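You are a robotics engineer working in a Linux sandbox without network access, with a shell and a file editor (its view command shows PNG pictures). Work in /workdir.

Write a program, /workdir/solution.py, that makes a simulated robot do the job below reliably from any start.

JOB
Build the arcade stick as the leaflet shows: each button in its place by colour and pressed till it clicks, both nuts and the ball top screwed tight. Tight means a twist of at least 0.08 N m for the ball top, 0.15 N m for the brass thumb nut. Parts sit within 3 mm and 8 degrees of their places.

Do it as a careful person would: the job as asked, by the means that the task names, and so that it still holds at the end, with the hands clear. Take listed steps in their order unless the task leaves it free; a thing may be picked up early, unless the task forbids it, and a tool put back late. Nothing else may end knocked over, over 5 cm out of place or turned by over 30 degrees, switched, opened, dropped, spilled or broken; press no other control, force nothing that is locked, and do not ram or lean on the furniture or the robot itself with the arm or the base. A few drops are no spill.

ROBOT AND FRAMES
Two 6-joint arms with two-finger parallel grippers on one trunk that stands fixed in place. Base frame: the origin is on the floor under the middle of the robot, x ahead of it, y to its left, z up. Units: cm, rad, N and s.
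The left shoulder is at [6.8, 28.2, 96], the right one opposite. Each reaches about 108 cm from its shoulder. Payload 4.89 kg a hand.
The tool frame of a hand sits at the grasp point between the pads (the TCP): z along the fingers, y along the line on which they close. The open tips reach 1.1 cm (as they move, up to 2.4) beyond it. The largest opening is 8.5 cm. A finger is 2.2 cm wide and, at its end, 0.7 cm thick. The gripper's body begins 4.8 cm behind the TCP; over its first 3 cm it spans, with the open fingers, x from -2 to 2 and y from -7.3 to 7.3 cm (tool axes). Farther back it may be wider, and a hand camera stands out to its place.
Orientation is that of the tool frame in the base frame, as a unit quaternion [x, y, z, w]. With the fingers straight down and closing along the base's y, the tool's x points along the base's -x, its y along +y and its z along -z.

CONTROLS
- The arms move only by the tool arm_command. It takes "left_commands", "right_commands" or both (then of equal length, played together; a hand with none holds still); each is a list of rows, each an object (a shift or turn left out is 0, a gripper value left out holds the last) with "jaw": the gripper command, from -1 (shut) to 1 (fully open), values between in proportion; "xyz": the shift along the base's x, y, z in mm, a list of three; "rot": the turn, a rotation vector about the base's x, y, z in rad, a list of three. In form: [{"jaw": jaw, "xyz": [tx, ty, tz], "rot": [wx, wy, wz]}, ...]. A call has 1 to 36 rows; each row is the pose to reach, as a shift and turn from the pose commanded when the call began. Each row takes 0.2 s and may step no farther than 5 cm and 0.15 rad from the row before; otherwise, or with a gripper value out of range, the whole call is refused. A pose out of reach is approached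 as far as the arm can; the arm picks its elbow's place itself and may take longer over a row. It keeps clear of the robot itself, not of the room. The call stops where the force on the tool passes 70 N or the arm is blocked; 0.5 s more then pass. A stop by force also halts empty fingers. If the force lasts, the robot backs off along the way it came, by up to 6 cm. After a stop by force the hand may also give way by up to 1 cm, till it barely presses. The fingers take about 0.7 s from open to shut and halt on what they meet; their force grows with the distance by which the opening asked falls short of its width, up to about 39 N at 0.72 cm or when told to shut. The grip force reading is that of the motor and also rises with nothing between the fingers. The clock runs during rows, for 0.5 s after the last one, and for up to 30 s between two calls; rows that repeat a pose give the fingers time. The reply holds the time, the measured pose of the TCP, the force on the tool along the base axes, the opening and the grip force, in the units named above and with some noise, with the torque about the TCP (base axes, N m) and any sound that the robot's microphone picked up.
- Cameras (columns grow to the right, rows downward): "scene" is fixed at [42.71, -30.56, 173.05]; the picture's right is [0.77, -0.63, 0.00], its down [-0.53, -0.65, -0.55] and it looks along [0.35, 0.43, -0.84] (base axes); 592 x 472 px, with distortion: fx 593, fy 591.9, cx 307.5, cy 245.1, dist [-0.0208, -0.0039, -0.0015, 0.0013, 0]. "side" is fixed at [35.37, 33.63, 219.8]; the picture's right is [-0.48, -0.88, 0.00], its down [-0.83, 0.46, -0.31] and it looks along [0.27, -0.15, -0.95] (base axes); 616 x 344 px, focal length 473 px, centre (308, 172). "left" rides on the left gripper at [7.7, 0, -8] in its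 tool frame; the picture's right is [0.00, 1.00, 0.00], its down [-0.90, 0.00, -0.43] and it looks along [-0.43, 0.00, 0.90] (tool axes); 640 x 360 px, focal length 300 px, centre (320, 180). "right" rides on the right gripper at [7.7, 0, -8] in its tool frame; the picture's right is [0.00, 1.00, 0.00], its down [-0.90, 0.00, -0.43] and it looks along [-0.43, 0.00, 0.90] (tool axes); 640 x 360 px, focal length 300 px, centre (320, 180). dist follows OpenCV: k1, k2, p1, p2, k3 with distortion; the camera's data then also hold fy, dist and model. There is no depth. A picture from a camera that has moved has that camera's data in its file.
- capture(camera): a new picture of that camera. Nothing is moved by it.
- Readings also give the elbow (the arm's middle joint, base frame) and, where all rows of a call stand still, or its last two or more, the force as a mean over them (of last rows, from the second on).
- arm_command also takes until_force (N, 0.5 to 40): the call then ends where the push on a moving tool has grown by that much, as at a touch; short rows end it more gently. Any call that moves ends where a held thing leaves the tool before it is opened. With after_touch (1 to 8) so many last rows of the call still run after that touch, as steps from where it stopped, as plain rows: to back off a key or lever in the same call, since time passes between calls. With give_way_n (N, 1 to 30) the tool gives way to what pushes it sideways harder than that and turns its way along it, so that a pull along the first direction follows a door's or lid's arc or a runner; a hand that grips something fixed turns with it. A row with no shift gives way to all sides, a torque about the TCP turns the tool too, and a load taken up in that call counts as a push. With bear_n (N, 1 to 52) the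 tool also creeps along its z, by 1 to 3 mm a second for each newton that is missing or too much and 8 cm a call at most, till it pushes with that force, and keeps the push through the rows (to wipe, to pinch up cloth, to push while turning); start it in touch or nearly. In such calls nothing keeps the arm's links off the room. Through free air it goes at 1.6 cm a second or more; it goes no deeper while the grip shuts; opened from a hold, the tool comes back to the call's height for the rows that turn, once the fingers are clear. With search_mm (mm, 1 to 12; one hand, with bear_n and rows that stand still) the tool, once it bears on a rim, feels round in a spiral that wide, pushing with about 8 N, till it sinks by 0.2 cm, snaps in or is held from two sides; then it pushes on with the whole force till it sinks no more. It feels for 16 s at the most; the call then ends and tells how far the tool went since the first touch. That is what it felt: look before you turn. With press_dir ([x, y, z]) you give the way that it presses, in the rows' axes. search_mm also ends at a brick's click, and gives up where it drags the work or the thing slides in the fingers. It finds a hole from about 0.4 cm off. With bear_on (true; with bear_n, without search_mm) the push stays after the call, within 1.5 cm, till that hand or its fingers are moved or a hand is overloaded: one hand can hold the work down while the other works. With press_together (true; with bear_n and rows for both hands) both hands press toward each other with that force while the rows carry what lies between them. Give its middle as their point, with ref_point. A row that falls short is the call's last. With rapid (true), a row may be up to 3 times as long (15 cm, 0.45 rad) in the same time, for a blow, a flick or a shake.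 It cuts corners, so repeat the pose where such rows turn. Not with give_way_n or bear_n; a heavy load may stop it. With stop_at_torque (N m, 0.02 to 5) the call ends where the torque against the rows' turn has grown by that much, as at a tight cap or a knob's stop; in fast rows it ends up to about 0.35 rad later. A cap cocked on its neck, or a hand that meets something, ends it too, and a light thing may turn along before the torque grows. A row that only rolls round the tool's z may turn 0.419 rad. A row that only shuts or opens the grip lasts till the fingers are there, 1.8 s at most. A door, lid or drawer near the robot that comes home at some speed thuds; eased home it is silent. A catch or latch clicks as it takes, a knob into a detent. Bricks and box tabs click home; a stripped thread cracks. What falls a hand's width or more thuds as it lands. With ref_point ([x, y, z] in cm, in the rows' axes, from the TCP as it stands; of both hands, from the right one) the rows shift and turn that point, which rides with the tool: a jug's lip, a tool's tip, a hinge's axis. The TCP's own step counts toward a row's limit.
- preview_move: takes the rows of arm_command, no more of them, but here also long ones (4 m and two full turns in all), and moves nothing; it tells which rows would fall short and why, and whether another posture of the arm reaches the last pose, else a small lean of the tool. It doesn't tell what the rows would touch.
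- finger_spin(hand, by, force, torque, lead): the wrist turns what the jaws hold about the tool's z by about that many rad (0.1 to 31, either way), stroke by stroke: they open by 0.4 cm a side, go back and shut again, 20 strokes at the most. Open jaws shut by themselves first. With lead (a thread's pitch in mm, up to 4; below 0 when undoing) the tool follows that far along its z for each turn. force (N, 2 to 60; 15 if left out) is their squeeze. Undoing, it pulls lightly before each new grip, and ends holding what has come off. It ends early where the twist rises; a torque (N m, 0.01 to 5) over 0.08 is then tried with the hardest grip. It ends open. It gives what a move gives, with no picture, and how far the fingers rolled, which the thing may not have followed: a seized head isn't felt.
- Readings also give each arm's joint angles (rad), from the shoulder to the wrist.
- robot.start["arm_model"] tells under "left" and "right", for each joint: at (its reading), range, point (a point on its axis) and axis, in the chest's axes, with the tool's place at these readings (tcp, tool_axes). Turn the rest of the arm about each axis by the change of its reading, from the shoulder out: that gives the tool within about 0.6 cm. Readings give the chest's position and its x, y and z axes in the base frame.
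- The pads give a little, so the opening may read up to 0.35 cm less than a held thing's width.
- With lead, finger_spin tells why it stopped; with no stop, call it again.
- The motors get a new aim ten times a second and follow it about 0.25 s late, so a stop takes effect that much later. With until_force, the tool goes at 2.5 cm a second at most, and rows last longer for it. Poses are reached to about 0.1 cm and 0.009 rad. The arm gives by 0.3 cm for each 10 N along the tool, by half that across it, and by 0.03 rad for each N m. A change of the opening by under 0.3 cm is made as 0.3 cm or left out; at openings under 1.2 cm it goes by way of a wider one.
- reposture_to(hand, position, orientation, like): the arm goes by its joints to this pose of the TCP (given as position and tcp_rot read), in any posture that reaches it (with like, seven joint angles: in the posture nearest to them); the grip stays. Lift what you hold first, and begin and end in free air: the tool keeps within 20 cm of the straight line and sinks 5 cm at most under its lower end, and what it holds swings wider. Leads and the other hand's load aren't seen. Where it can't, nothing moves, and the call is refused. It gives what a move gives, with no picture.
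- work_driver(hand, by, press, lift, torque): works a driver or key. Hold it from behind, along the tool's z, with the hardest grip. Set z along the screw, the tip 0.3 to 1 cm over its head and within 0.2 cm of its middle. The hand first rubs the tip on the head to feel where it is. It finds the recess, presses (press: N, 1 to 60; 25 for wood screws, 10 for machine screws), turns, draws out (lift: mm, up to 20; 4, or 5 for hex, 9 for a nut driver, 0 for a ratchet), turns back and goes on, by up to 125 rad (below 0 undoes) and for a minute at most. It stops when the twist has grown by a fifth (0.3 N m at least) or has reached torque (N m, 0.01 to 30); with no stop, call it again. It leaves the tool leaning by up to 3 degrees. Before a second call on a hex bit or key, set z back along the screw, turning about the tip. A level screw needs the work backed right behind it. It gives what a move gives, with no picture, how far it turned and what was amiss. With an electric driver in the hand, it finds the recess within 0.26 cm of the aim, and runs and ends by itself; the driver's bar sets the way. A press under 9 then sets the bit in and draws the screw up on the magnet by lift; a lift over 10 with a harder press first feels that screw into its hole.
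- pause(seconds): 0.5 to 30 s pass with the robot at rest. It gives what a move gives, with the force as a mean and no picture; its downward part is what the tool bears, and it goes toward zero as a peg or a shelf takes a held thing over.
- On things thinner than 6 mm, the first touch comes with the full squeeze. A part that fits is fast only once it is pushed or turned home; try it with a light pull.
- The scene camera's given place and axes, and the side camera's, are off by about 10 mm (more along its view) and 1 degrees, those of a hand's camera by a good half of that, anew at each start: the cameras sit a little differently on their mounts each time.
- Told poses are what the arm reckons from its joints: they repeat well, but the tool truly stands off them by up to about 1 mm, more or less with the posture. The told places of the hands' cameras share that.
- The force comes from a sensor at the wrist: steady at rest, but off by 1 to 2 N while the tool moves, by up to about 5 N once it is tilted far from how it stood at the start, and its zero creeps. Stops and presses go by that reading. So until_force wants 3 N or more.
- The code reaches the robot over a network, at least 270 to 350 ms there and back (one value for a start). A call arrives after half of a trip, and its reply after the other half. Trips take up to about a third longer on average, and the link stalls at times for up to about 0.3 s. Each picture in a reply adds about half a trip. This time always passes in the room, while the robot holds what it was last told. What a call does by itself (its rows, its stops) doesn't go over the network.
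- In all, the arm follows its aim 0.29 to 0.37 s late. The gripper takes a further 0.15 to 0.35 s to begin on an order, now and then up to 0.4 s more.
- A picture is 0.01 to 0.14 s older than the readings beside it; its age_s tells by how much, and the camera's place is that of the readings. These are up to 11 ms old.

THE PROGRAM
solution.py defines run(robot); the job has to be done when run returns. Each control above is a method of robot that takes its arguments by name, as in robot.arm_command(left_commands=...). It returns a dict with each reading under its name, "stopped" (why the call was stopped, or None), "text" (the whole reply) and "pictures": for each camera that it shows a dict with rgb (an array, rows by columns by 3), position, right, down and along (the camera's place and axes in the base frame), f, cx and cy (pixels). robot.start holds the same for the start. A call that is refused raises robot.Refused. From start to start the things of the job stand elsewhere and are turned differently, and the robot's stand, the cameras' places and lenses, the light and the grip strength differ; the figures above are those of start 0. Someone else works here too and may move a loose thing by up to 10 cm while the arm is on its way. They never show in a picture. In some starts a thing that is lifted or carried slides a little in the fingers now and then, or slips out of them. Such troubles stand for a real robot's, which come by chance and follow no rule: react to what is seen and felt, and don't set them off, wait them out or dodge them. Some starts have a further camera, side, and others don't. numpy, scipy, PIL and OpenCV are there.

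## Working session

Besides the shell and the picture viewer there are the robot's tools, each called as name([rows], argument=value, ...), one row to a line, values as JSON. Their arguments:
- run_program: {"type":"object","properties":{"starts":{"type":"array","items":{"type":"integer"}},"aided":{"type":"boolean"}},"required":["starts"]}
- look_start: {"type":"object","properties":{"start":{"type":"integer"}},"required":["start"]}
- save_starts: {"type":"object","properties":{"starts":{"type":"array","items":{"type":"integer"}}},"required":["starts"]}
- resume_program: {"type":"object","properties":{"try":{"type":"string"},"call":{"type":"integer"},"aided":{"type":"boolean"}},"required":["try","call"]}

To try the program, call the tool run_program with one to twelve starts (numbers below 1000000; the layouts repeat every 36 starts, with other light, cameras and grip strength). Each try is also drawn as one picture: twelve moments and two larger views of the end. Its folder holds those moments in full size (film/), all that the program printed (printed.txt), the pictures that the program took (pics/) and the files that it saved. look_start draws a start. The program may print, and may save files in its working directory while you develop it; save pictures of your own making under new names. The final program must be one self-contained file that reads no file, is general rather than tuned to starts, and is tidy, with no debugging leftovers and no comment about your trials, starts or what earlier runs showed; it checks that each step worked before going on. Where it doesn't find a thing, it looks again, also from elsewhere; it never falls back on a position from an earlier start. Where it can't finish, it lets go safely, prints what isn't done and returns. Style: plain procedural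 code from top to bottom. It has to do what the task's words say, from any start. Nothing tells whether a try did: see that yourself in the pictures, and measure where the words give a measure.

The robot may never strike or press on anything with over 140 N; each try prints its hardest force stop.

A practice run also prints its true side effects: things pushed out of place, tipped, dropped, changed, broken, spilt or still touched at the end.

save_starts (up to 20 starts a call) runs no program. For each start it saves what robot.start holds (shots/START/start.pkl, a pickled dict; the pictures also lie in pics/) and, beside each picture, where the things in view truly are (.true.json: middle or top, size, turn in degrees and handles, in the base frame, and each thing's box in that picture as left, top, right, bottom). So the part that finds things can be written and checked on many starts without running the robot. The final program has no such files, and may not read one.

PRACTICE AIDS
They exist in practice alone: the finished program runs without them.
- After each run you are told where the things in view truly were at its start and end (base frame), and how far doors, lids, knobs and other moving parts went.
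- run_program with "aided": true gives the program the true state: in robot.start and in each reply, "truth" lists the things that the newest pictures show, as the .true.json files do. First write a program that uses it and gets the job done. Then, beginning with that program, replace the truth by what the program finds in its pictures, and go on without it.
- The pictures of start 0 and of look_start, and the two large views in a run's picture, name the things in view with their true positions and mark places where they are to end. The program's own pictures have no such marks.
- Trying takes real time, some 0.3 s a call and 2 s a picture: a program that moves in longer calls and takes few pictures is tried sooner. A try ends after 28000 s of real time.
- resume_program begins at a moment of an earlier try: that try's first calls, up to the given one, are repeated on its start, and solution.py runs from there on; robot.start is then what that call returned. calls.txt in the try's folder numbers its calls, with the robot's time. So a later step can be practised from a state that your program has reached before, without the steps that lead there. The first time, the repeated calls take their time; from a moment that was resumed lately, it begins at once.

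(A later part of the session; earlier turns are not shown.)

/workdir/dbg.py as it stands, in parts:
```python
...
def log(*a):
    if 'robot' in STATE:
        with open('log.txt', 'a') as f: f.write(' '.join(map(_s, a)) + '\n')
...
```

run_program(starts=[110,114,115,118,120,121,123,124,125,127,134,140])

```text
start 110: the program ran to its end; ended at 1608 s after 558 calls; force stops 0; side effects: none; picture: runs/023_start110/film.png
truly, at the start (base frame, cm): arcade stick case middle [86.4, 20.0, 78.9], turned -90.0 degrees; lever unit middle [69.9, 46.4, 79.8], turned -78.0 degrees; button panel middle [87.4, 51.0, 78.0], turned -90.0 degrees; shaft sleeve middle [73.6, 31.7, 77.7], turned -96.0 degrees; dust washer middle [68.9, 23.5, 77.9], turned -90.0 degrees; arcade button middle [96.3, -24.1, 77.1], turned 44.0 degrees; arcade button middle [79.4, -0.5, 77.1], turned -90.0 degrees; arcade button middle [94.4, -0.5, 77.1], turned -90.0 degrees; arcade button middle [83.6, -16.3, 77.1], turned -132.0 degrees; arcade button middle [75.3, -9.9, 77.1], turned -165.0 degrees; arcade button middle [86.9, -7.3, 77.1], turned -90.0 degrees; arcade button middle [86.2, -23.9, 77.1], turned 44.0 degrees; arcade button middle [98.4, -7.0, 77.1], turned 119.0 degrees; small arcade button middle [98.0, -14.1, 77.1], turned -9.0 degrees; small arcade button middle [87.7, 2.7, 77.1], turned -106.0 degrees; ball top middle [68.9, 18.0, 78.3], turned -90.0 degrees
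truly, at the end (base frame, cm): arcade stick case middle [86.4, 20.0, 78.9], turned -90.0 degrees; lever unit middle [85.8, 27.8, 80.6], turned 179.0 degrees; button panel middle [86.3, 20.0, 81.0], turned -90.0 degrees; shaft sleeve middle [85.8, 27.8, 81.7], turned -103.0 degrees; dust washer middle [85.7, 27.8, 81.3], turned -45.0 degrees; arcade button middle [86.1, 21.1, 80.5], turned 72.0 degrees; arcade button middle [87.6, 17.3, 80.5], turned -65.0 degrees; arcade button middle [87.6, 13.5, 80.5], turned -170.0 degrees; arcade button middle [82.1, 21.1, 80.5], turned -104.0 degrees; arcade button middle [87.1, 9.7, 80.5], turned 165.0 degrees; arcade button middle [83.6, 17.3, 80.5], turned -93.0 degrees; arcade button middle [83.6, 13.5, 80.5], turned 75.0 degrees; arcade button middle [83.1, 9.7, 80.5], turned 129.0 degrees; small arcade button middle [91.8, 17.3, 80.5], turned -50.0 degrees; small arcade button middle [91.8, 13.5, 80.5], turned -159.0 degrees; ball top middle [85.8, 27.8, 85.8], turned -74.0 degrees
The arcade stick is built.

start 114: the program ran to its end; ended at 1415 s after 545 calls; force stops 0; side effects: none; picture: runs/023_start114/film.png
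truly, at the start (base frame, cm): arcade stick case middle [71.4, 20.0, 78.9], turned -90.0 degrees; lever unit middle [54.2, 45.3, 79.8], turned 75.0 degrees; button panel middle [72.4, 51.0, 78.0], turned -90.0 degrees; shaft sleeve middle [47.2, 6.6, 77.7], turned 54.0 degrees; dust washer middle [53.9, 23.5, 77.9], turned -90.0 degrees; arcade button middle [79.5, -23.1, 77.1], turned -45.0 degrees; arcade button middle [60.3, -0.8, 77.1], turned -145.0 degrees; arcade button middle [81.3, 1.1, 77.1], turned -54.0 degrees; arcade button middle [74.3, -13.3, 77.1], turned 58.0 degrees; arcade button middle [57.9, -8.1, 77.1], turned -139.0 degrees; arcade button middle [71.9, -7.3, 77.1], turned -90.0 degrees; arcade button middle [69.0, -27.3, 76.8], turned 129.0 degrees; arcade button middle [79.4, -7.3, 77.1], turned -90.0 degrees; small arcade button middle [81.4, -15.4, 77.1], turned -125.0 degrees; small arcade button middle [74.0, 1.6, 77.1], turned -78.0 degrees; ball top middle [48.0, 16.3, 77.3], turned 91.0 degrees
truly, at the end (base frame, cm): arcade stick case middle [71.5, 20.0, 78.9], turned -90.0 degrees; lever unit middle [70.9, 27.8, 80.6], turned -1.0 degrees; button panel middle [71.4, 20.0, 81.0], turned -90.0 degrees; shaft sleeve middle [70.8, 27.7, 81.7], turned 85.0 degrees; dust washer middle [70.8, 27.7, 81.3], turned -88.0 degrees; arcade button middle [71.2, 21.1, 80.5], turned 7.0 degrees; arcade button middle [72.7, 17.3, 80.5], turned -147.0 degrees; arcade button middle [68.7, 17.3, 80.5], turned -45.0 degrees; arcade button middle [72.1, 9.7, 80.5], turned 38.0 degrees; arcade button middle [67.2, 21.1, 80.5], turned -98.0 degrees; arcade button middle [72.7, 13.5, 80.5], turned -155.0 degrees; arcade button middle [68.7, 13.5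, 80.5], turned 108.0 degrees; arcade button middle [68.1, 9.7, 80.5], turned -13.0 degrees; small arcade button middle [76.9, 17.3, 80.5], turned -115.0 degrees; small arcade button middle [76.9, 13.5, 80.5], turned -26.0 degrees; ball top middle [70.9, 27.8, 85.8], turned 115.0 degrees
Trouble with the teal button at (6.5, -2.7): the button is not where it was.
The arcade stick is built.

start 115: the program ran to its end; ended at 1466 s after 516 calls; force stops 0; side effects: none; picture: runs/023_start115/film.png
truly, at the start (base frame, cm): arcade stick case middle [76.4, 15.0, 78.9], turned -90.0 degrees; lever unit middle [59.9, 59.9, 79.8], turned 156.0 degrees; button panel middle [77.4, 46.0, 78.0], turned -90.0 degrees; shaft sleeve middle [52.7, 20.3, 77.7], turned 160.0 degrees; dust washer middle [58.9, 18.5, 77.9], turned -90.0 degrees; arcade button middle [85.8, -29.8, 77.1], turned 17.0 degrees; arcade button middle [70.9, -4.1, 77.1], turned 149.0 degrees; arcade button middle [88.9, -3.5, 77.1], turned 130.0 degrees; arcade button middle [74.0, -18.6, 77.1], turned -52.0 degrees; arcade button middle [66.9, -11.2, 77.1], turned -163.0 degrees; arcade button middle [72.8, -11.3, 77.1], turned 167.0 degrees; arcade button middle [75.1, -33.8, 76.6], turned 174.0 degrees; arcade button middle [89.5, -13.4, 77.1], turned -23.0 degrees; small arcade button middle [85.5, -21.4, 77.1], turned 30.0 degrees; small arcade button middle [78.7, -6.0, 77.1], turned 44.0 degrees; ball top middle [58.9, 13.0, 78.3], turned -90.0 degrees
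truly, at the end (base frame, cm): arcade stick case middle [76.4, 15.0, 78.9], turned -90.0 degrees; lever unit middle [75.8, 22.8, 80.6], turned -1.0 degrees; button panel middle [76.3, 15.0, 81.0], turned -90.0 degrees; shaft sleeve middle [75.8, 22.8, 81.7], turned 166.0 degrees; dust washer middle [75.9, 22.7, 81.3], turned -44.0 degrees; arcade button middle [76.1, 16.1, 80.5], turned 55.0 degrees; arcade button middle [77.6, 12.3, 80.5], turned -166.0 degrees; arcade button middle [73.6, 12.3, 80.5], turned 123.0 degrees; arcade button middle [72.1, 16.1, 80.5], turned -43.0 degrees; arcade button middle [77.0, 4.7, 80.5], turned 165.0 degrees; arcade button middle [77.6, 8.5, 80.5], turned 145.0 degrees; arcade button middle [73.6, 8.5, 80.5], turned -72.0 degrees; arcade button middle [73.0, 4.7, 80.5], turned 46.0 degrees; small arcade button middle [81.8, 12.3, 80.5], turned 45.0 degrees; small arcade button middle [81.8, 8.5, 80.5], turned 24.0 degrees; ball top middle [75.8, 22.8, 85.8], turned -60.0 degrees
The arcade stick is built.

start 118: the program ran to its end; ended at 1508 s after 547 calls; force stops 0; side effects: none; picture: runs/023_start118/film.png
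truly, at the start (base frame, cm): arcade stick case middle [81.4, 15.0, 78.9], turned -90.0 degrees; lever unit middle [68.9, 45.4, 79.8], turned -88.0 degrees; button panel middle [82.4, 46.0, 78.0], turned -90.0 degrees; shaft sleeve middle [67.6, 33.7, 77.7], turned 60.0 degrees; dust washer middle [63.9, 18.5, 77.9], turned -90.0 degrees; arcade button middle [89.4, -25.9, 77.1], turned -90.0 degrees; arcade button middle [74.4, -5.5, 77.1], turned -90.0 degrees; arcade button middle [89.4, -5.5, 77.1], turned -90.0 degrees; arcade button middle [81.9, -19.1, 77.1], turned -90.0 degrees; arcade button middle [67.7, -9.8, 77.1], turned 157.0 degrees; arcade button middle [80.3, -11.0, 77.1], turned 37.0 degrees; arcade button middle [81.5, -28.3, 77.1], turned -18.0 degrees; arcade button middle [87.1, -13.6, 77.1], turned -33.0 degrees; small arcade button middle [89.4, -19.1, 77.1], turned -90.0 degrees; small arcade button middle [81.9, -5.5, 77.1], turned -90.0 degrees; ball top middle [58.1, 20.2, 77.3], turned 147.0 degrees
truly, at the end (base frame, cm): arcade stick case middle [81.3, 15.0, 78.9], turned -90.0 degrees; lever unit middle [80.7, 22.8, 80.6], turned 179.0 degrees; button panel middle [81.2, 15.0, 81.0], turned -90.0 degrees; shaft sleeve middle [80.7, 22.7, 81.7], turned 51.0 degrees; dust washer middle [80.7, 22.7, 81.3], turned -77.0 degrees; arcade button middle [81.0, 16.1, 80.5], turned -54.0 degrees; arcade button middle [82.5, 12.3, 80.5], turned -65.0 degrees; arcade button middle [82.5, 8.5, 80.5], turned -101.0 degrees; arcade button middle [81.9, 4.7, 80.5], turned -32.0 degrees; arcade button middle [77.0, 16.1, 80.5], turned 163.0 degrees; arcade button middle [78.5, 12.3, 80.5], turned 34.0 degrees; arcade button middle [78.5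, 8.5, 80.5], turned 25.0 degrees; arcade button middle [77.9, 4.7, 80.5], turned 38.0 degrees; small arcade button middle [86.7, 12.3, 80.5], turned -69.0 degrees; small arcade button middle [86.7, 8.5, 80.5], turned -77.0 degrees; ball top middle [80.7, 22.8, 85.8], turned 160.0 degrees
The arcade stick is built.

start 120: the program ran to its end; ended at 1523 s after 557 calls; force stops 0; side effects: none; picture: runs/023_start120/film.png
truly, at the start (base frame, cm): arcade stick case middle [71.4, 15.0, 78.9], turned -90.0 degrees; lever unit middle [50.8, 40.6, 79.8], turned 116.0 degrees; button panel middle [72.4, 46.0, 78.0], turned -90.0 degrees; shaft sleeve middle [49.9, -2.2, 77.7], turned -19.0 degrees; dust washer middle [53.9, 18.5, 77.9], turned -90.0 degrees; arcade button middle [84.8, -30.2, 77.1], turned 87.0 degrees; arcade button middle [62.5, -3.3, 77.1], turned -170.0 degrees; arcade button middle [83.7, -5.8, 77.1], turned -74.0 degrees; arcade button middle [75.4, -24.1, 77.1], turned -9.0 degrees; arcade button middle [64.4, -12.3, 77.1], turned -90.0 degrees; arcade button middle [69.8, -14.5, 77.1], turned 134.0 degrees; arcade button middle [67.9, -26.7, 77.1], turned -81.0 degrees; arcade button middle [78.0, -14.5, 77.1], turned 78.0 degrees; small arcade button middle [83.5, -17.7, 77.1], turned 35.0 degrees; small arcade button middle [71.9, -5.5, 77.1], turned -90.0 degrees; ball top middle [48.8, 13.0, 77.3], turned 88.0 degrees
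truly, at the end (base frame, cm): arcade stick case middle [71.4, 15.0, 78.9], turned -90.0 degrees; button panel middle [71.4, 14.9, 81.0], turned -90.0 degrees; shaft sleeve middle [70.8, 22.7, 81.7], turned 18.0 degrees; dust washer middle [70.9, 22.6, 81.3], turned -77.0 degrees; arcade button middle [71.2, 16.0, 80.5], turned 110.0 degrees; arcade button middle [68.1, 4.6, 80.5], turned -36.0 degrees; arcade button middle [68.7, 12.2, 80.5], turned -74.0 degrees; arcade button middle [67.2, 16.0, 80.5], turned 11.0 degrees; arcade button middle [72.1, 4.6, 80.5], turned -123.0 degrees; arcade button middle [72.7, 8.4, 80.5], turned 118.0 degrees; arcade button middle [68.7, 8.4, 80.5], turned 28.0 degrees; arcade button middle [72.7, 12.2, 80.5], turned 76.0 degrees; small arcade button middle [76.9, 12.2, 80.5], turned 65.0 degrees; small arcade button middle [76.9, 8.4, 80.5], turned -84.0 degrees; ball top middle [70.8, 22.8, 85.8], turned 113.0 degrees; brass thumb nut middle [78.4, 1.9, 82.3], turned 174.0 degrees
Trouble with the lever unit: the lever has left the hand.
Trouble with the teal button at (-1.1, -0.2): the button has left the hand.
The arcade stick is built.

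start 121: the program ran to its end; ended at 1618 s after 618 calls; force stops 0; side effects: none; picture: runs/023_start121/film.png
truly, at the start (base frame, cm): arcade stick case middle [81.4, 15.0, 78.9], turned -90.0 degrees; lever unit middle [59.4, 42.3, 79.8], turned 156.0 degrees; button panel middle [82.4, 46.0, 78.0], turned -90.0 degrees; shaft sleeve middle [67.3, 29.9, 77.7], turned 170.0 degrees; dust washer middle [63.9, 18.5, 77.9], turned -90.0 degrees; arcade button middle [95.9, -30.4, 77.1], turned 53.0 degrees; arcade button middle [74.4, -5.5, 77.1], turned -90.0 degrees; arcade button middle [94.6, -2.5, 77.1], turned 61.0 degrees; arcade button middle [76.0, -21.6, 77.1], turned 50.0 degrees; arcade button middle [73.0, -12.4, 77.1], turned 103.0 degrees; arcade button middle [80.0, -8.0, 77.1], turned 157.0 degrees; arcade button middle [85.0, -33.6, 76.6], turned -3.0 degrees; arcade button middle [93.8, -11.2, 77.1], turned -136.0 degrees; small arcade button middle [94.6, -23.4, 77.1], turned 59.0 degrees; small arcade button middle [84.8, -3.6, 77.1], turned 180.0 degrees; ball top middle [59.2, 11.6, 77.3], turned -142.0 degrees
truly, at the end (base frame, cm): arcade stick case middle [81.4, 15.0, 78.9], turned -90.0 degrees; lever unit middle [80.8, 22.8, 80.6], turned 89.0 degrees; button panel middle [81.4, 14.9, 81.0], turned -90.0 degrees; shaft sleeve middle [80.8, 22.7, 81.7], turned 159.0 degrees; dust washer middle [80.8, 22.8, 81.3], turned -80.0 degrees; arcade button middle [78.7, 8.4, 80.5], turned 86.0 degrees; arcade button middle [82.7, 12.2, 80.5], turned -72.0 degrees; arcade button middle [82.7, 8.4, 80.5], turned 22.0 degrees; arcade button middle [77.2, 16.0, 80.5], turned 67.0 degrees; arcade button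 middle [82.1, 4.6, 80.5], turned 75.0 degrees; arcade button middle [78.7, 12.2, 80.5], turned 159.0 degrees; arcade button middle [81.2, 16.0, 80.5], turned 117.0 degrees; arcade button middle [78.1, 4.6, 80.5], turned -77.0 degrees; small arcade button middle [86.9, 8.4, 80.5], turned 76.0 degrees; small arcade button middle [86.9, 12.2, 80.5], turned -114.0 degrees; ball top middle [80.8, 22.8, 85.8], turned -133.0 degrees
Trouble with the yellow nut at (13.1, 7.0): the nut has left the hand.
Trouble with the yellow nut at (13.1, 7.0): the nut has left the hand.
Trouble with the yellow button at (6.5, 1.3): the button is not where it was.
The arcade stick is built.

start 123: the program ran to its end; ended at 1521 s after 539 calls; force stops 0; side effects: none; picture: runs/023_start123/film.png
truly, at the start (base frame, cm): arcade stick case middle [86.4, 15.0, 78.9], turned -90.0 degrees; lever unit middle [72.1, 45.0, 79.8], turned -78.0 degrees; button panel middle [87.4, 46.0, 78.0], turned -90.0 degrees; shaft sleeve middle [64.6, 24.6, 77.7], turned 3.0 degrees; dust washer middle [68.9, 18.5, 77.9], turned -90.0 degrees; arcade button middle [92.8, -22.2, 77.1], turned 112.0 degrees; arcade button middle [75.3, -2.7, 77.1], turned 22.0 degrees; arcade button middle [97.4, -5.3, 77.1], turned -23.0 degrees; arcade button middle [83.6, -19.2, 77.1], turned 76.0 degrees; arcade button middle [70.6, -14.5, 77.1], turned -20.0 degrees; arcade button middle [79.3, -8.3, 77.1], turned 67.0 degrees; arcade button middle [87.8, -33.8, 76.6], turned 6.0 degrees; arcade button middle [94.4, -12.3, 77.1], turned -90.0 degrees; small arcade button middle [98.4, -19.1, 77.1], turned 105.0 degrees; small arcade button middle [84.8, -3.8, 77.1], turned -39.0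 degrees; ball top middle [68.9, 13.0, 78.3], turned -90.0 degrees
truly, at the end (base frame, cm): arcade stick case middle [86.2, 15.0, 78.9], turned -89.0 degrees; lever unit middle [85.5, 22.8, 80.6], turned 180.0 degrees; button panel middle [86.1, 15.0, 81.0], turned -90.0 degrees; shaft sleeve middle [85.4, 22.8, 81.7], turned 11.0 degrees; dust washer middle [85.5, 22.7, 81.3], turned -44.0 degrees; arcade button middle [85.9, 16.1, 80.5], turned 129.0 degrees; arcade button middle [82.9, 4.6, 80.5], turned 35.0 degrees; arcade button middle [83.4, 12.2, 80.5], turned -2.0 degrees; arcade button middle [81.9, 16.0, 80.5], turned 93.0 degrees; arcade button middle [86.9, 4.7, 80.5], turned -51.0 degrees; arcade button middle [87.5, 8.5, 80.5], turned 39.0 degrees; arcade button middle [83.5, 8.4, 80.5], turned 144.0 degrees; arcade button middle [87.4, 12.3, 80.5], turned -53.0 degrees; small arcade button middle [91.6, 12.3, 80.5], turned 116.0 degrees; small arcade button middle [91.7, 8.5, 80.5], turned 0.0 degrees; ball top middle [85.5, 22.8, 85.8], turned -70.0 degrees
The arcade stick is built.

start 124: the program ran to its end; ended at 1621 s after 606 calls; force stops 0; side effects: none; picture: runs/023_start124/film.png
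truly, at the start (base frame, cm): arcade stick case middle [81.4, 15.0, 78.9], turned -90.0 degrees; lever unit middle [60.6, 56.0, 79.8], turned 137.0 degrees; button panel middle [82.4, 46.0, 78.0], turned -90.0 degrees; shaft sleeve middle [67.9, 21.4, 77.7], turned 24.0 degrees; dust washer middle [63.9, 18.5, 77.9], turned -90.0 degrees; arcade button middle [94.9, -30.3, 77.1], turned 48.0 degrees; arcade button middle [74.4, -5.5, 77.1], turned -90.0 degrees; arcade button middle [87.7, -5.0, 77.1], turned 113.0 degrees; arcade button middle [76.9, -19.9, 77.1], turned -98.0 degrees; arcade button middle [71.2, -13.3, 77.1], turned -34.0 degrees; arcade button middle [80.3, -13.7, 77.1], turned -38.0 degrees; arcade button middle [85.9, -28.9, 77.1], turned 31.0 degrees; arcade button middle [94.4, -12.1, 77.1], turned 99.0 degrees; small arcade button middle [89.3, -22.0, 77.1], turned -19.0 degrees; small arcade button middle [79.5, -4.0, 77.1], turned -147.0 degrees; ball top middle [67.9, 4.3, 77.3], turned -105.0 degrees
truly, at the end (base frame, cm): arcade stick case middle [81.4, 14.9, 78.9], turned -90.0 degrees; lever unit middle [80.9, 22.7, 80.6], turned -1.0 degrees; button panel middle [81.4, 15.0, 81.0], turned -90.0 degrees; shaft sleeve middle [80.8, 22.7, 81.7], turned 25.0 degrees; dust washer middle [80.8, 22.7, 81.3], turned -83.0 degrees; arcade button middle [78.7, 8.5, 80.5], turned 101.0 degrees; arcade button middle [82.7, 12.3, 80.5], turned -75.0 degrees; arcade button middle [78.7, 12.3, 80.5], turned 166.0 degrees; arcade button middle [77.2, 16.1, 80.5], turned -78.0 degrees; arcade button middle [82.1, 4.7, 80.5], turned -49.0 degrees; arcade button middle [82.7, 8.5, 80.5], turned -56.0 degrees; arcade button middle [81.2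, 16.1, 80.5], turned 57.0 degrees; arcade button middle [78.1, 4.7, 80.5], turned 162.0 degrees; small arcade button middle [86.9, 12.3, 80.5], turned 9.0 degrees; small arcade button middle [86.9, 8.5, 80.5], turned 93.0 degrees; ball top middle [80.9, 22.7, 85.8], turned -95.0 degrees
Trouble with the purple button at (10.3, 0.7): the button is not where it was.
Trouble with the orange button at (10.3, -3.3): the button has left the hand.
Trouble with the orange button at (10.3, -3.3): the button has left the hand.
The arcade stick is built.

start 125: the program ran to its end; ended at 1460 s after 529 calls; force stops 0; side effects: none; picture: runs/023_start125/film.png
truly, at the start (base frame, cm): arcade stick case middle [76.4, 10.0, 78.9], turned -90.0 degrees; lever unit middle [63.0, 37.5, 79.8], turned -144.0 degrees; button panel middle [77.4, 41.0, 78.0], turned -90.0 degrees; shaft sleeve middle [63.1, 20.4, 77.7], turned 124.0 degrees; dust washer middle [58.9, 13.5, 77.9], turned -90.0 degrees; arcade button middle [89.6, -29.8, 77.1], turned 119.0 degrees; arcade button middle [69.4, -10.5, 77.1], turned -90.0 degrees; arcade button middle [84.4, -10.5, 77.1], turned -90.0 degrees; arcade button middle [74.9, -23.0, 77.1], turned 135.0 degrees; arcade button middle [69.4, -17.3, 77.1], turned -90.0 degrees; arcade button middle [76.9, -17.3, 77.1], turned -90.0 degrees; arcade button middle [74.1, -31.5, 77.1], turned -63.0 degrees; arcade button middle [92.6, -14.7, 76.8], turned 79.0 degrees; small arcade button middle [82.5, -27.5, 77.1], turned 174.0 degrees; small arcade button middle [78.5, -9.1, 77.1], turned 40.0 degrees; ball top middle [53.1, 8.4, 77.3], turned -152.0 degrees
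truly, at the end (base frame, cm): arcade stick case middle [76.4, 9.9, 78.9], turned -90.0 degrees; lever unit middle [75.8, 17.7, 80.6], turned 89.0 degrees; button panel middle [76.5, 9.8, 81.0], turned -90.0 degrees; shaft sleeve middle [75.8, 17.7, 81.7], turned 123.0 degrees; dust washer middle [75.8, 17.7, 81.3], turned -83.0 degrees; arcade button middle [73.7, 3.3, 80.5], turned 162.0 degrees; arcade button middle [73.1, -0.5, 80.5], turned -121.0 degrees; arcade button middle [77.7, 3.3, 80.5], turned -101.0 degrees; arcade button middle [72.3, 10.9, 80.5], turned 152.0 degrees; arcade button middle [77.1, -0.5, 80.5], turned 0.0 degrees; arcade button middle [73.8, 7.1, 80.5], turned -91.0 degrees; arcade button middle [76.3, 10.9, 80.5], turned -34.0 degrees; arcade button middle [77.8, 7.1, 80.5], turned 87.0 degrees; small arcade button middle [82.0, 7.1, 80.5], turned -158.0 degrees; small arcade button middle [81.9, 3.3, 80.5], turned 70.0 degrees; ball top middle [75.8, 17.7, 85.8], turned -136.0 degrees
The arcade stick is built.

start 127: the program ran to its end; ended at 1372 s after 516 calls; force stops 0; side effects: none; picture: runs/023_start127/film.png
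truly, at the start (base frame, cm): arcade stick case middle [81.4, 25.5, 78.9], turned -90.0 degrees; lever unit middle [68.9, 47.6, 79.8], turned 166.0 degrees; button panel middle [82.6, 56.5, 78.0], turned -90.0 degrees; shaft sleeve middle [58.6, 9.8, 77.7], turned -13.0 degrees; dust washer middle [63.9, 29.1, 77.9], turned -90.0 degrees; arcade button middle [94.3, -15.1, 77.1], turned 176.0 degrees; arcade button middle [73.1, 6.8, 77.1], turned -2.0 degrees; arcade button middle [89.3, 5.0, 77.1], turned -90.0 degrees; arcade button middle [76.0, -10.5, 77.1], turned 0.0 degrees; arcade button middle [71.8, -3.8, 77.1], turned 32.0 degrees; arcade button middle [79.2, -3.4, 77.1], turned 170.0 degrees; arcade button middle [77.5, -18.6, 77.1], turned -71.0 degrees; arcade button middle [85.7, -0.5, 77.1], turned 2.0 degrees; small arcade button middle [94.2, -8.2, 77.1], turned -156.0 degrees; small arcade button middle [79.8, 6.2, 77.1], turned -42.0 degrees; ball top middle [57.8, 28.0, 77.3], turned 77.0 degrees
truly, at the end (base frame, cm): arcade stick case middle [81.5, 25.5, 78.9], turned -90.0 degrees; lever unit middle [80.9, 33.3, 80.6], turned -91.0 degrees; button panel middle [81.5, 25.6, 81.0], turned -90.0 degrees; shaft sleeve middle [80.9, 33.4, 81.7], turned -3.0 degrees; dust washer middle [80.9, 33.4, 81.3], turned -97.0 degrees; arcade button middle [78.7, 19.1, 80.5], turned -152.0 degrees; arcade button middle [82.7, 22.9, 80.5], turned -29.0 degrees; arcade button middle [78.7, 22.9, 80.5], turned -74.0 degrees; arcade button middle [82.1, 15.3, 80.5], turned 72.0 degrees; arcade button middle [77.3, 26.7, 80.5], turned 55.0 degrees; arcade button middle [82.7, 19.1, 80.5], turned 100.0 degrees; arcade button middle [81.3, 26.7, 80.5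], turned -28.0 degrees; arcade button middle [78.1, 15.3, 80.5], turned 72.0 degrees; small arcade button middle [86.9, 22.9, 80.5], turned -123.0 degrees; small arcade button middle [86.9, 19.1, 80.5], turned -33.0 degrees; ball top middle [80.9, 33.3, 85.8], turned 76.0 degrees
Trouble with the orange button at (2.7, 1.3): the button is not where it was.
The arcade stick is built.

start 134: the program ran to its end; ended at 1468 s after 542 calls; force stops 0; side effects: none; picture: runs/023_start134/film.png
truly, at the start (base frame, cm): arcade stick case middle [81.1, 20.8, 78.9], turned -90.0 degrees; lever unit middle [65.2, 48.5, 79.8], turned 116.0 degrees; button panel middle [82.0, 51.8, 78.0], turned -90.0 degrees; shaft sleeve middle [95.2, 22.7, 77.7], turned -13.0 degrees; dust washer middle [63.6, 24.2, 77.9], turned -90.0 degrees; arcade button middle [97.0, -26.7, 76.5], turned 20.0 degrees; arcade button middle [71.2, 0.9, 77.1], turned -87.0 degrees; arcade button middle [89.1, 0.3, 77.1], turned -90.0 degrees; arcade button middle [87.4, -17.8, 77.1], turned 103.0 degrees; arcade button middle [71.5, -8.7, 77.1], turned 138.0 degrees; arcade button middle [79.2, -8.5, 77.1], turned 4.0 degrees; arcade button middle [87.3, -23.8, 77.1], turned -132.0 degrees; arcade button middle [89.2, -6.5, 77.1], turned -90.0 degrees; small arcade button middle [99.1, -12.6, 76.3], turned 95.0 degrees; small arcade button middle [81.6, 0.3, 77.1], turned -90.0 degrees; ball top middle [63.6, 18.7, 78.3], turned -90.0 degrees
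truly, at the end (base frame, cm): arcade stick case middle [81.1, 20.7, 78.9], turned -90.0 degrees; lever unit middle [80.5, 28.5, 80.6], turned -1.0 degrees; button panel middle [81.1, 20.7, 81.0], turned -90.0 degrees; shaft sleeve middle [80.4, 28.5, 81.7], turned -23.0 degrees; dust washer middle [80.3, 28.5, 81.3], turned -43.0 degrees; arcade button middle [80.9, 21.8, 80.5], turned 73.0 degrees; arcade button middle [82.4, 18.0, 80.5], turned -46.0 degrees; arcade button middle [82.4, 14.2, 80.5], turned -94.0 degrees; arcade button middle [76.9, 21.8, 80.5], turned 134.0 degrees; arcade button middle [81.8, 10.4, 80.5], turned 98.0 degrees; arcade button middle [78.4, 18.0, 80.5], turned 4.0 degrees; arcade button middle [78.4, 14.2, 80.5], turned -105.0 degrees; arcade button middle [77.8, 10.4, 80.5], turned -32.0 degrees; small arcade button middle [86.6, 14.2, 80.5], turned 90.0 degrees; small arcade button middle [86.6, 18.0, 80.5], turned -89.0 degrees; ball top middle [80.5, 28.5, 85.8], turned -73.0 degrees
The arcade stick is built.

start 140: the program ran to its end; ended at 1969 s after 727 calls; force stops 0; side effects: none; picture: runs/023_start140/film.png
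truly, at the start (base frame, cm): arcade stick case middle [81.4, 10.0, 78.9], turned -90.0 degrees; lever unit middle [65.3, 36.4, 79.8], turned -67.0 degrees; button panel middle [82.4, 41.0, 78.0], turned -90.0 degrees; shaft sleeve middle [64.3, 26.6, 77.7], turned -120.0 degrees; dust washer middle [63.9, 13.5, 77.9], turned -90.0 degrees; arcade button middle [92.6, -29.2, 77.1], turned -156.0 degrees; arcade button middle [72.4, -7.6, 77.1], turned -107.0 degrees; arcade button middle [86.7, -7.0, 77.1], turned -177.0 degrees; arcade button middle [77.2, -26.4, 77.1], turned -92.0 degrees; arcade button middle [68.5, -13.3, 77.1], turned 53.0 degrees; arcade button middle [80.3, -19.0, 77.1], turned 161.0 degrees; arcade button middle [83.6, -38.8, 76.6], turned -29.0 degrees; arcade button middle [87.5, -12.9, 77.1], turned -89.0 degrees; small arcade button middle [86.0, -26.4, 77.1], turned 7.0 degrees; small arcade button middle [81.9, -10.5, 77.1], turned -90.0 degrees; ball top middle [70.7, 5.7, 77.2], turned 99.0 degrees
truly, at the end (base frame, cm): arcade stick case middle [81.5, 10.0, 78.9], turned -90.0 degrees; lever unit middle [80.9, 17.8, 80.6], turned 179.0 degrees; button panel middle [81.5, 10.0, 81.0], turned -90.0 degrees; shaft sleeve middle [80.9, 17.8, 81.7], turned -124.0 degrees; dust washer middle [80.9, 17.9, 81.3], turned -85.0 degrees; arcade button middle [81.3, 11.1, 80.5], turned -123.0 degrees; arcade button middle [78.2, -0.3, 80.5], turned 20.0 degrees; arcade button middle [78.8, 7.3, 80.5], turned 135.0 degrees; arcade button middle [77.3, 11.1, 80.5], turned -62.0 degrees; arcade button middle [82.2, -0.3, 80.5], turned 22.0 degrees; arcade button middle [82.8, 3.5, 80.5], turned 140.0 degrees; arcade button middle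 [78.8, 3.5, 80.5], turned 18.0 degrees; arcade button middle [82.8, 7.3, 80.5], turned -66.0 degrees; small arcade button middle [87.0, 3.5, 80.5], turned 25.0 degrees; small arcade button middle [87.0, 7.3, 80.5], turned -55.0 degrees; ball top middle [80.9, 17.8, 85.8], turned 172.0 degrees
Trouble with the teal button at (-1.1, -0.2): the button is not where it was.
Trouble with the red ball at (-7.8, -0.6): the ball has left the hand.
Trouble with the red ball at (-7.8, -0.6): the ball has left the hand.
Trouble with the red ball at (-7.8, -0.6): the ball did not go into its place.
The arcade stick is built.
```

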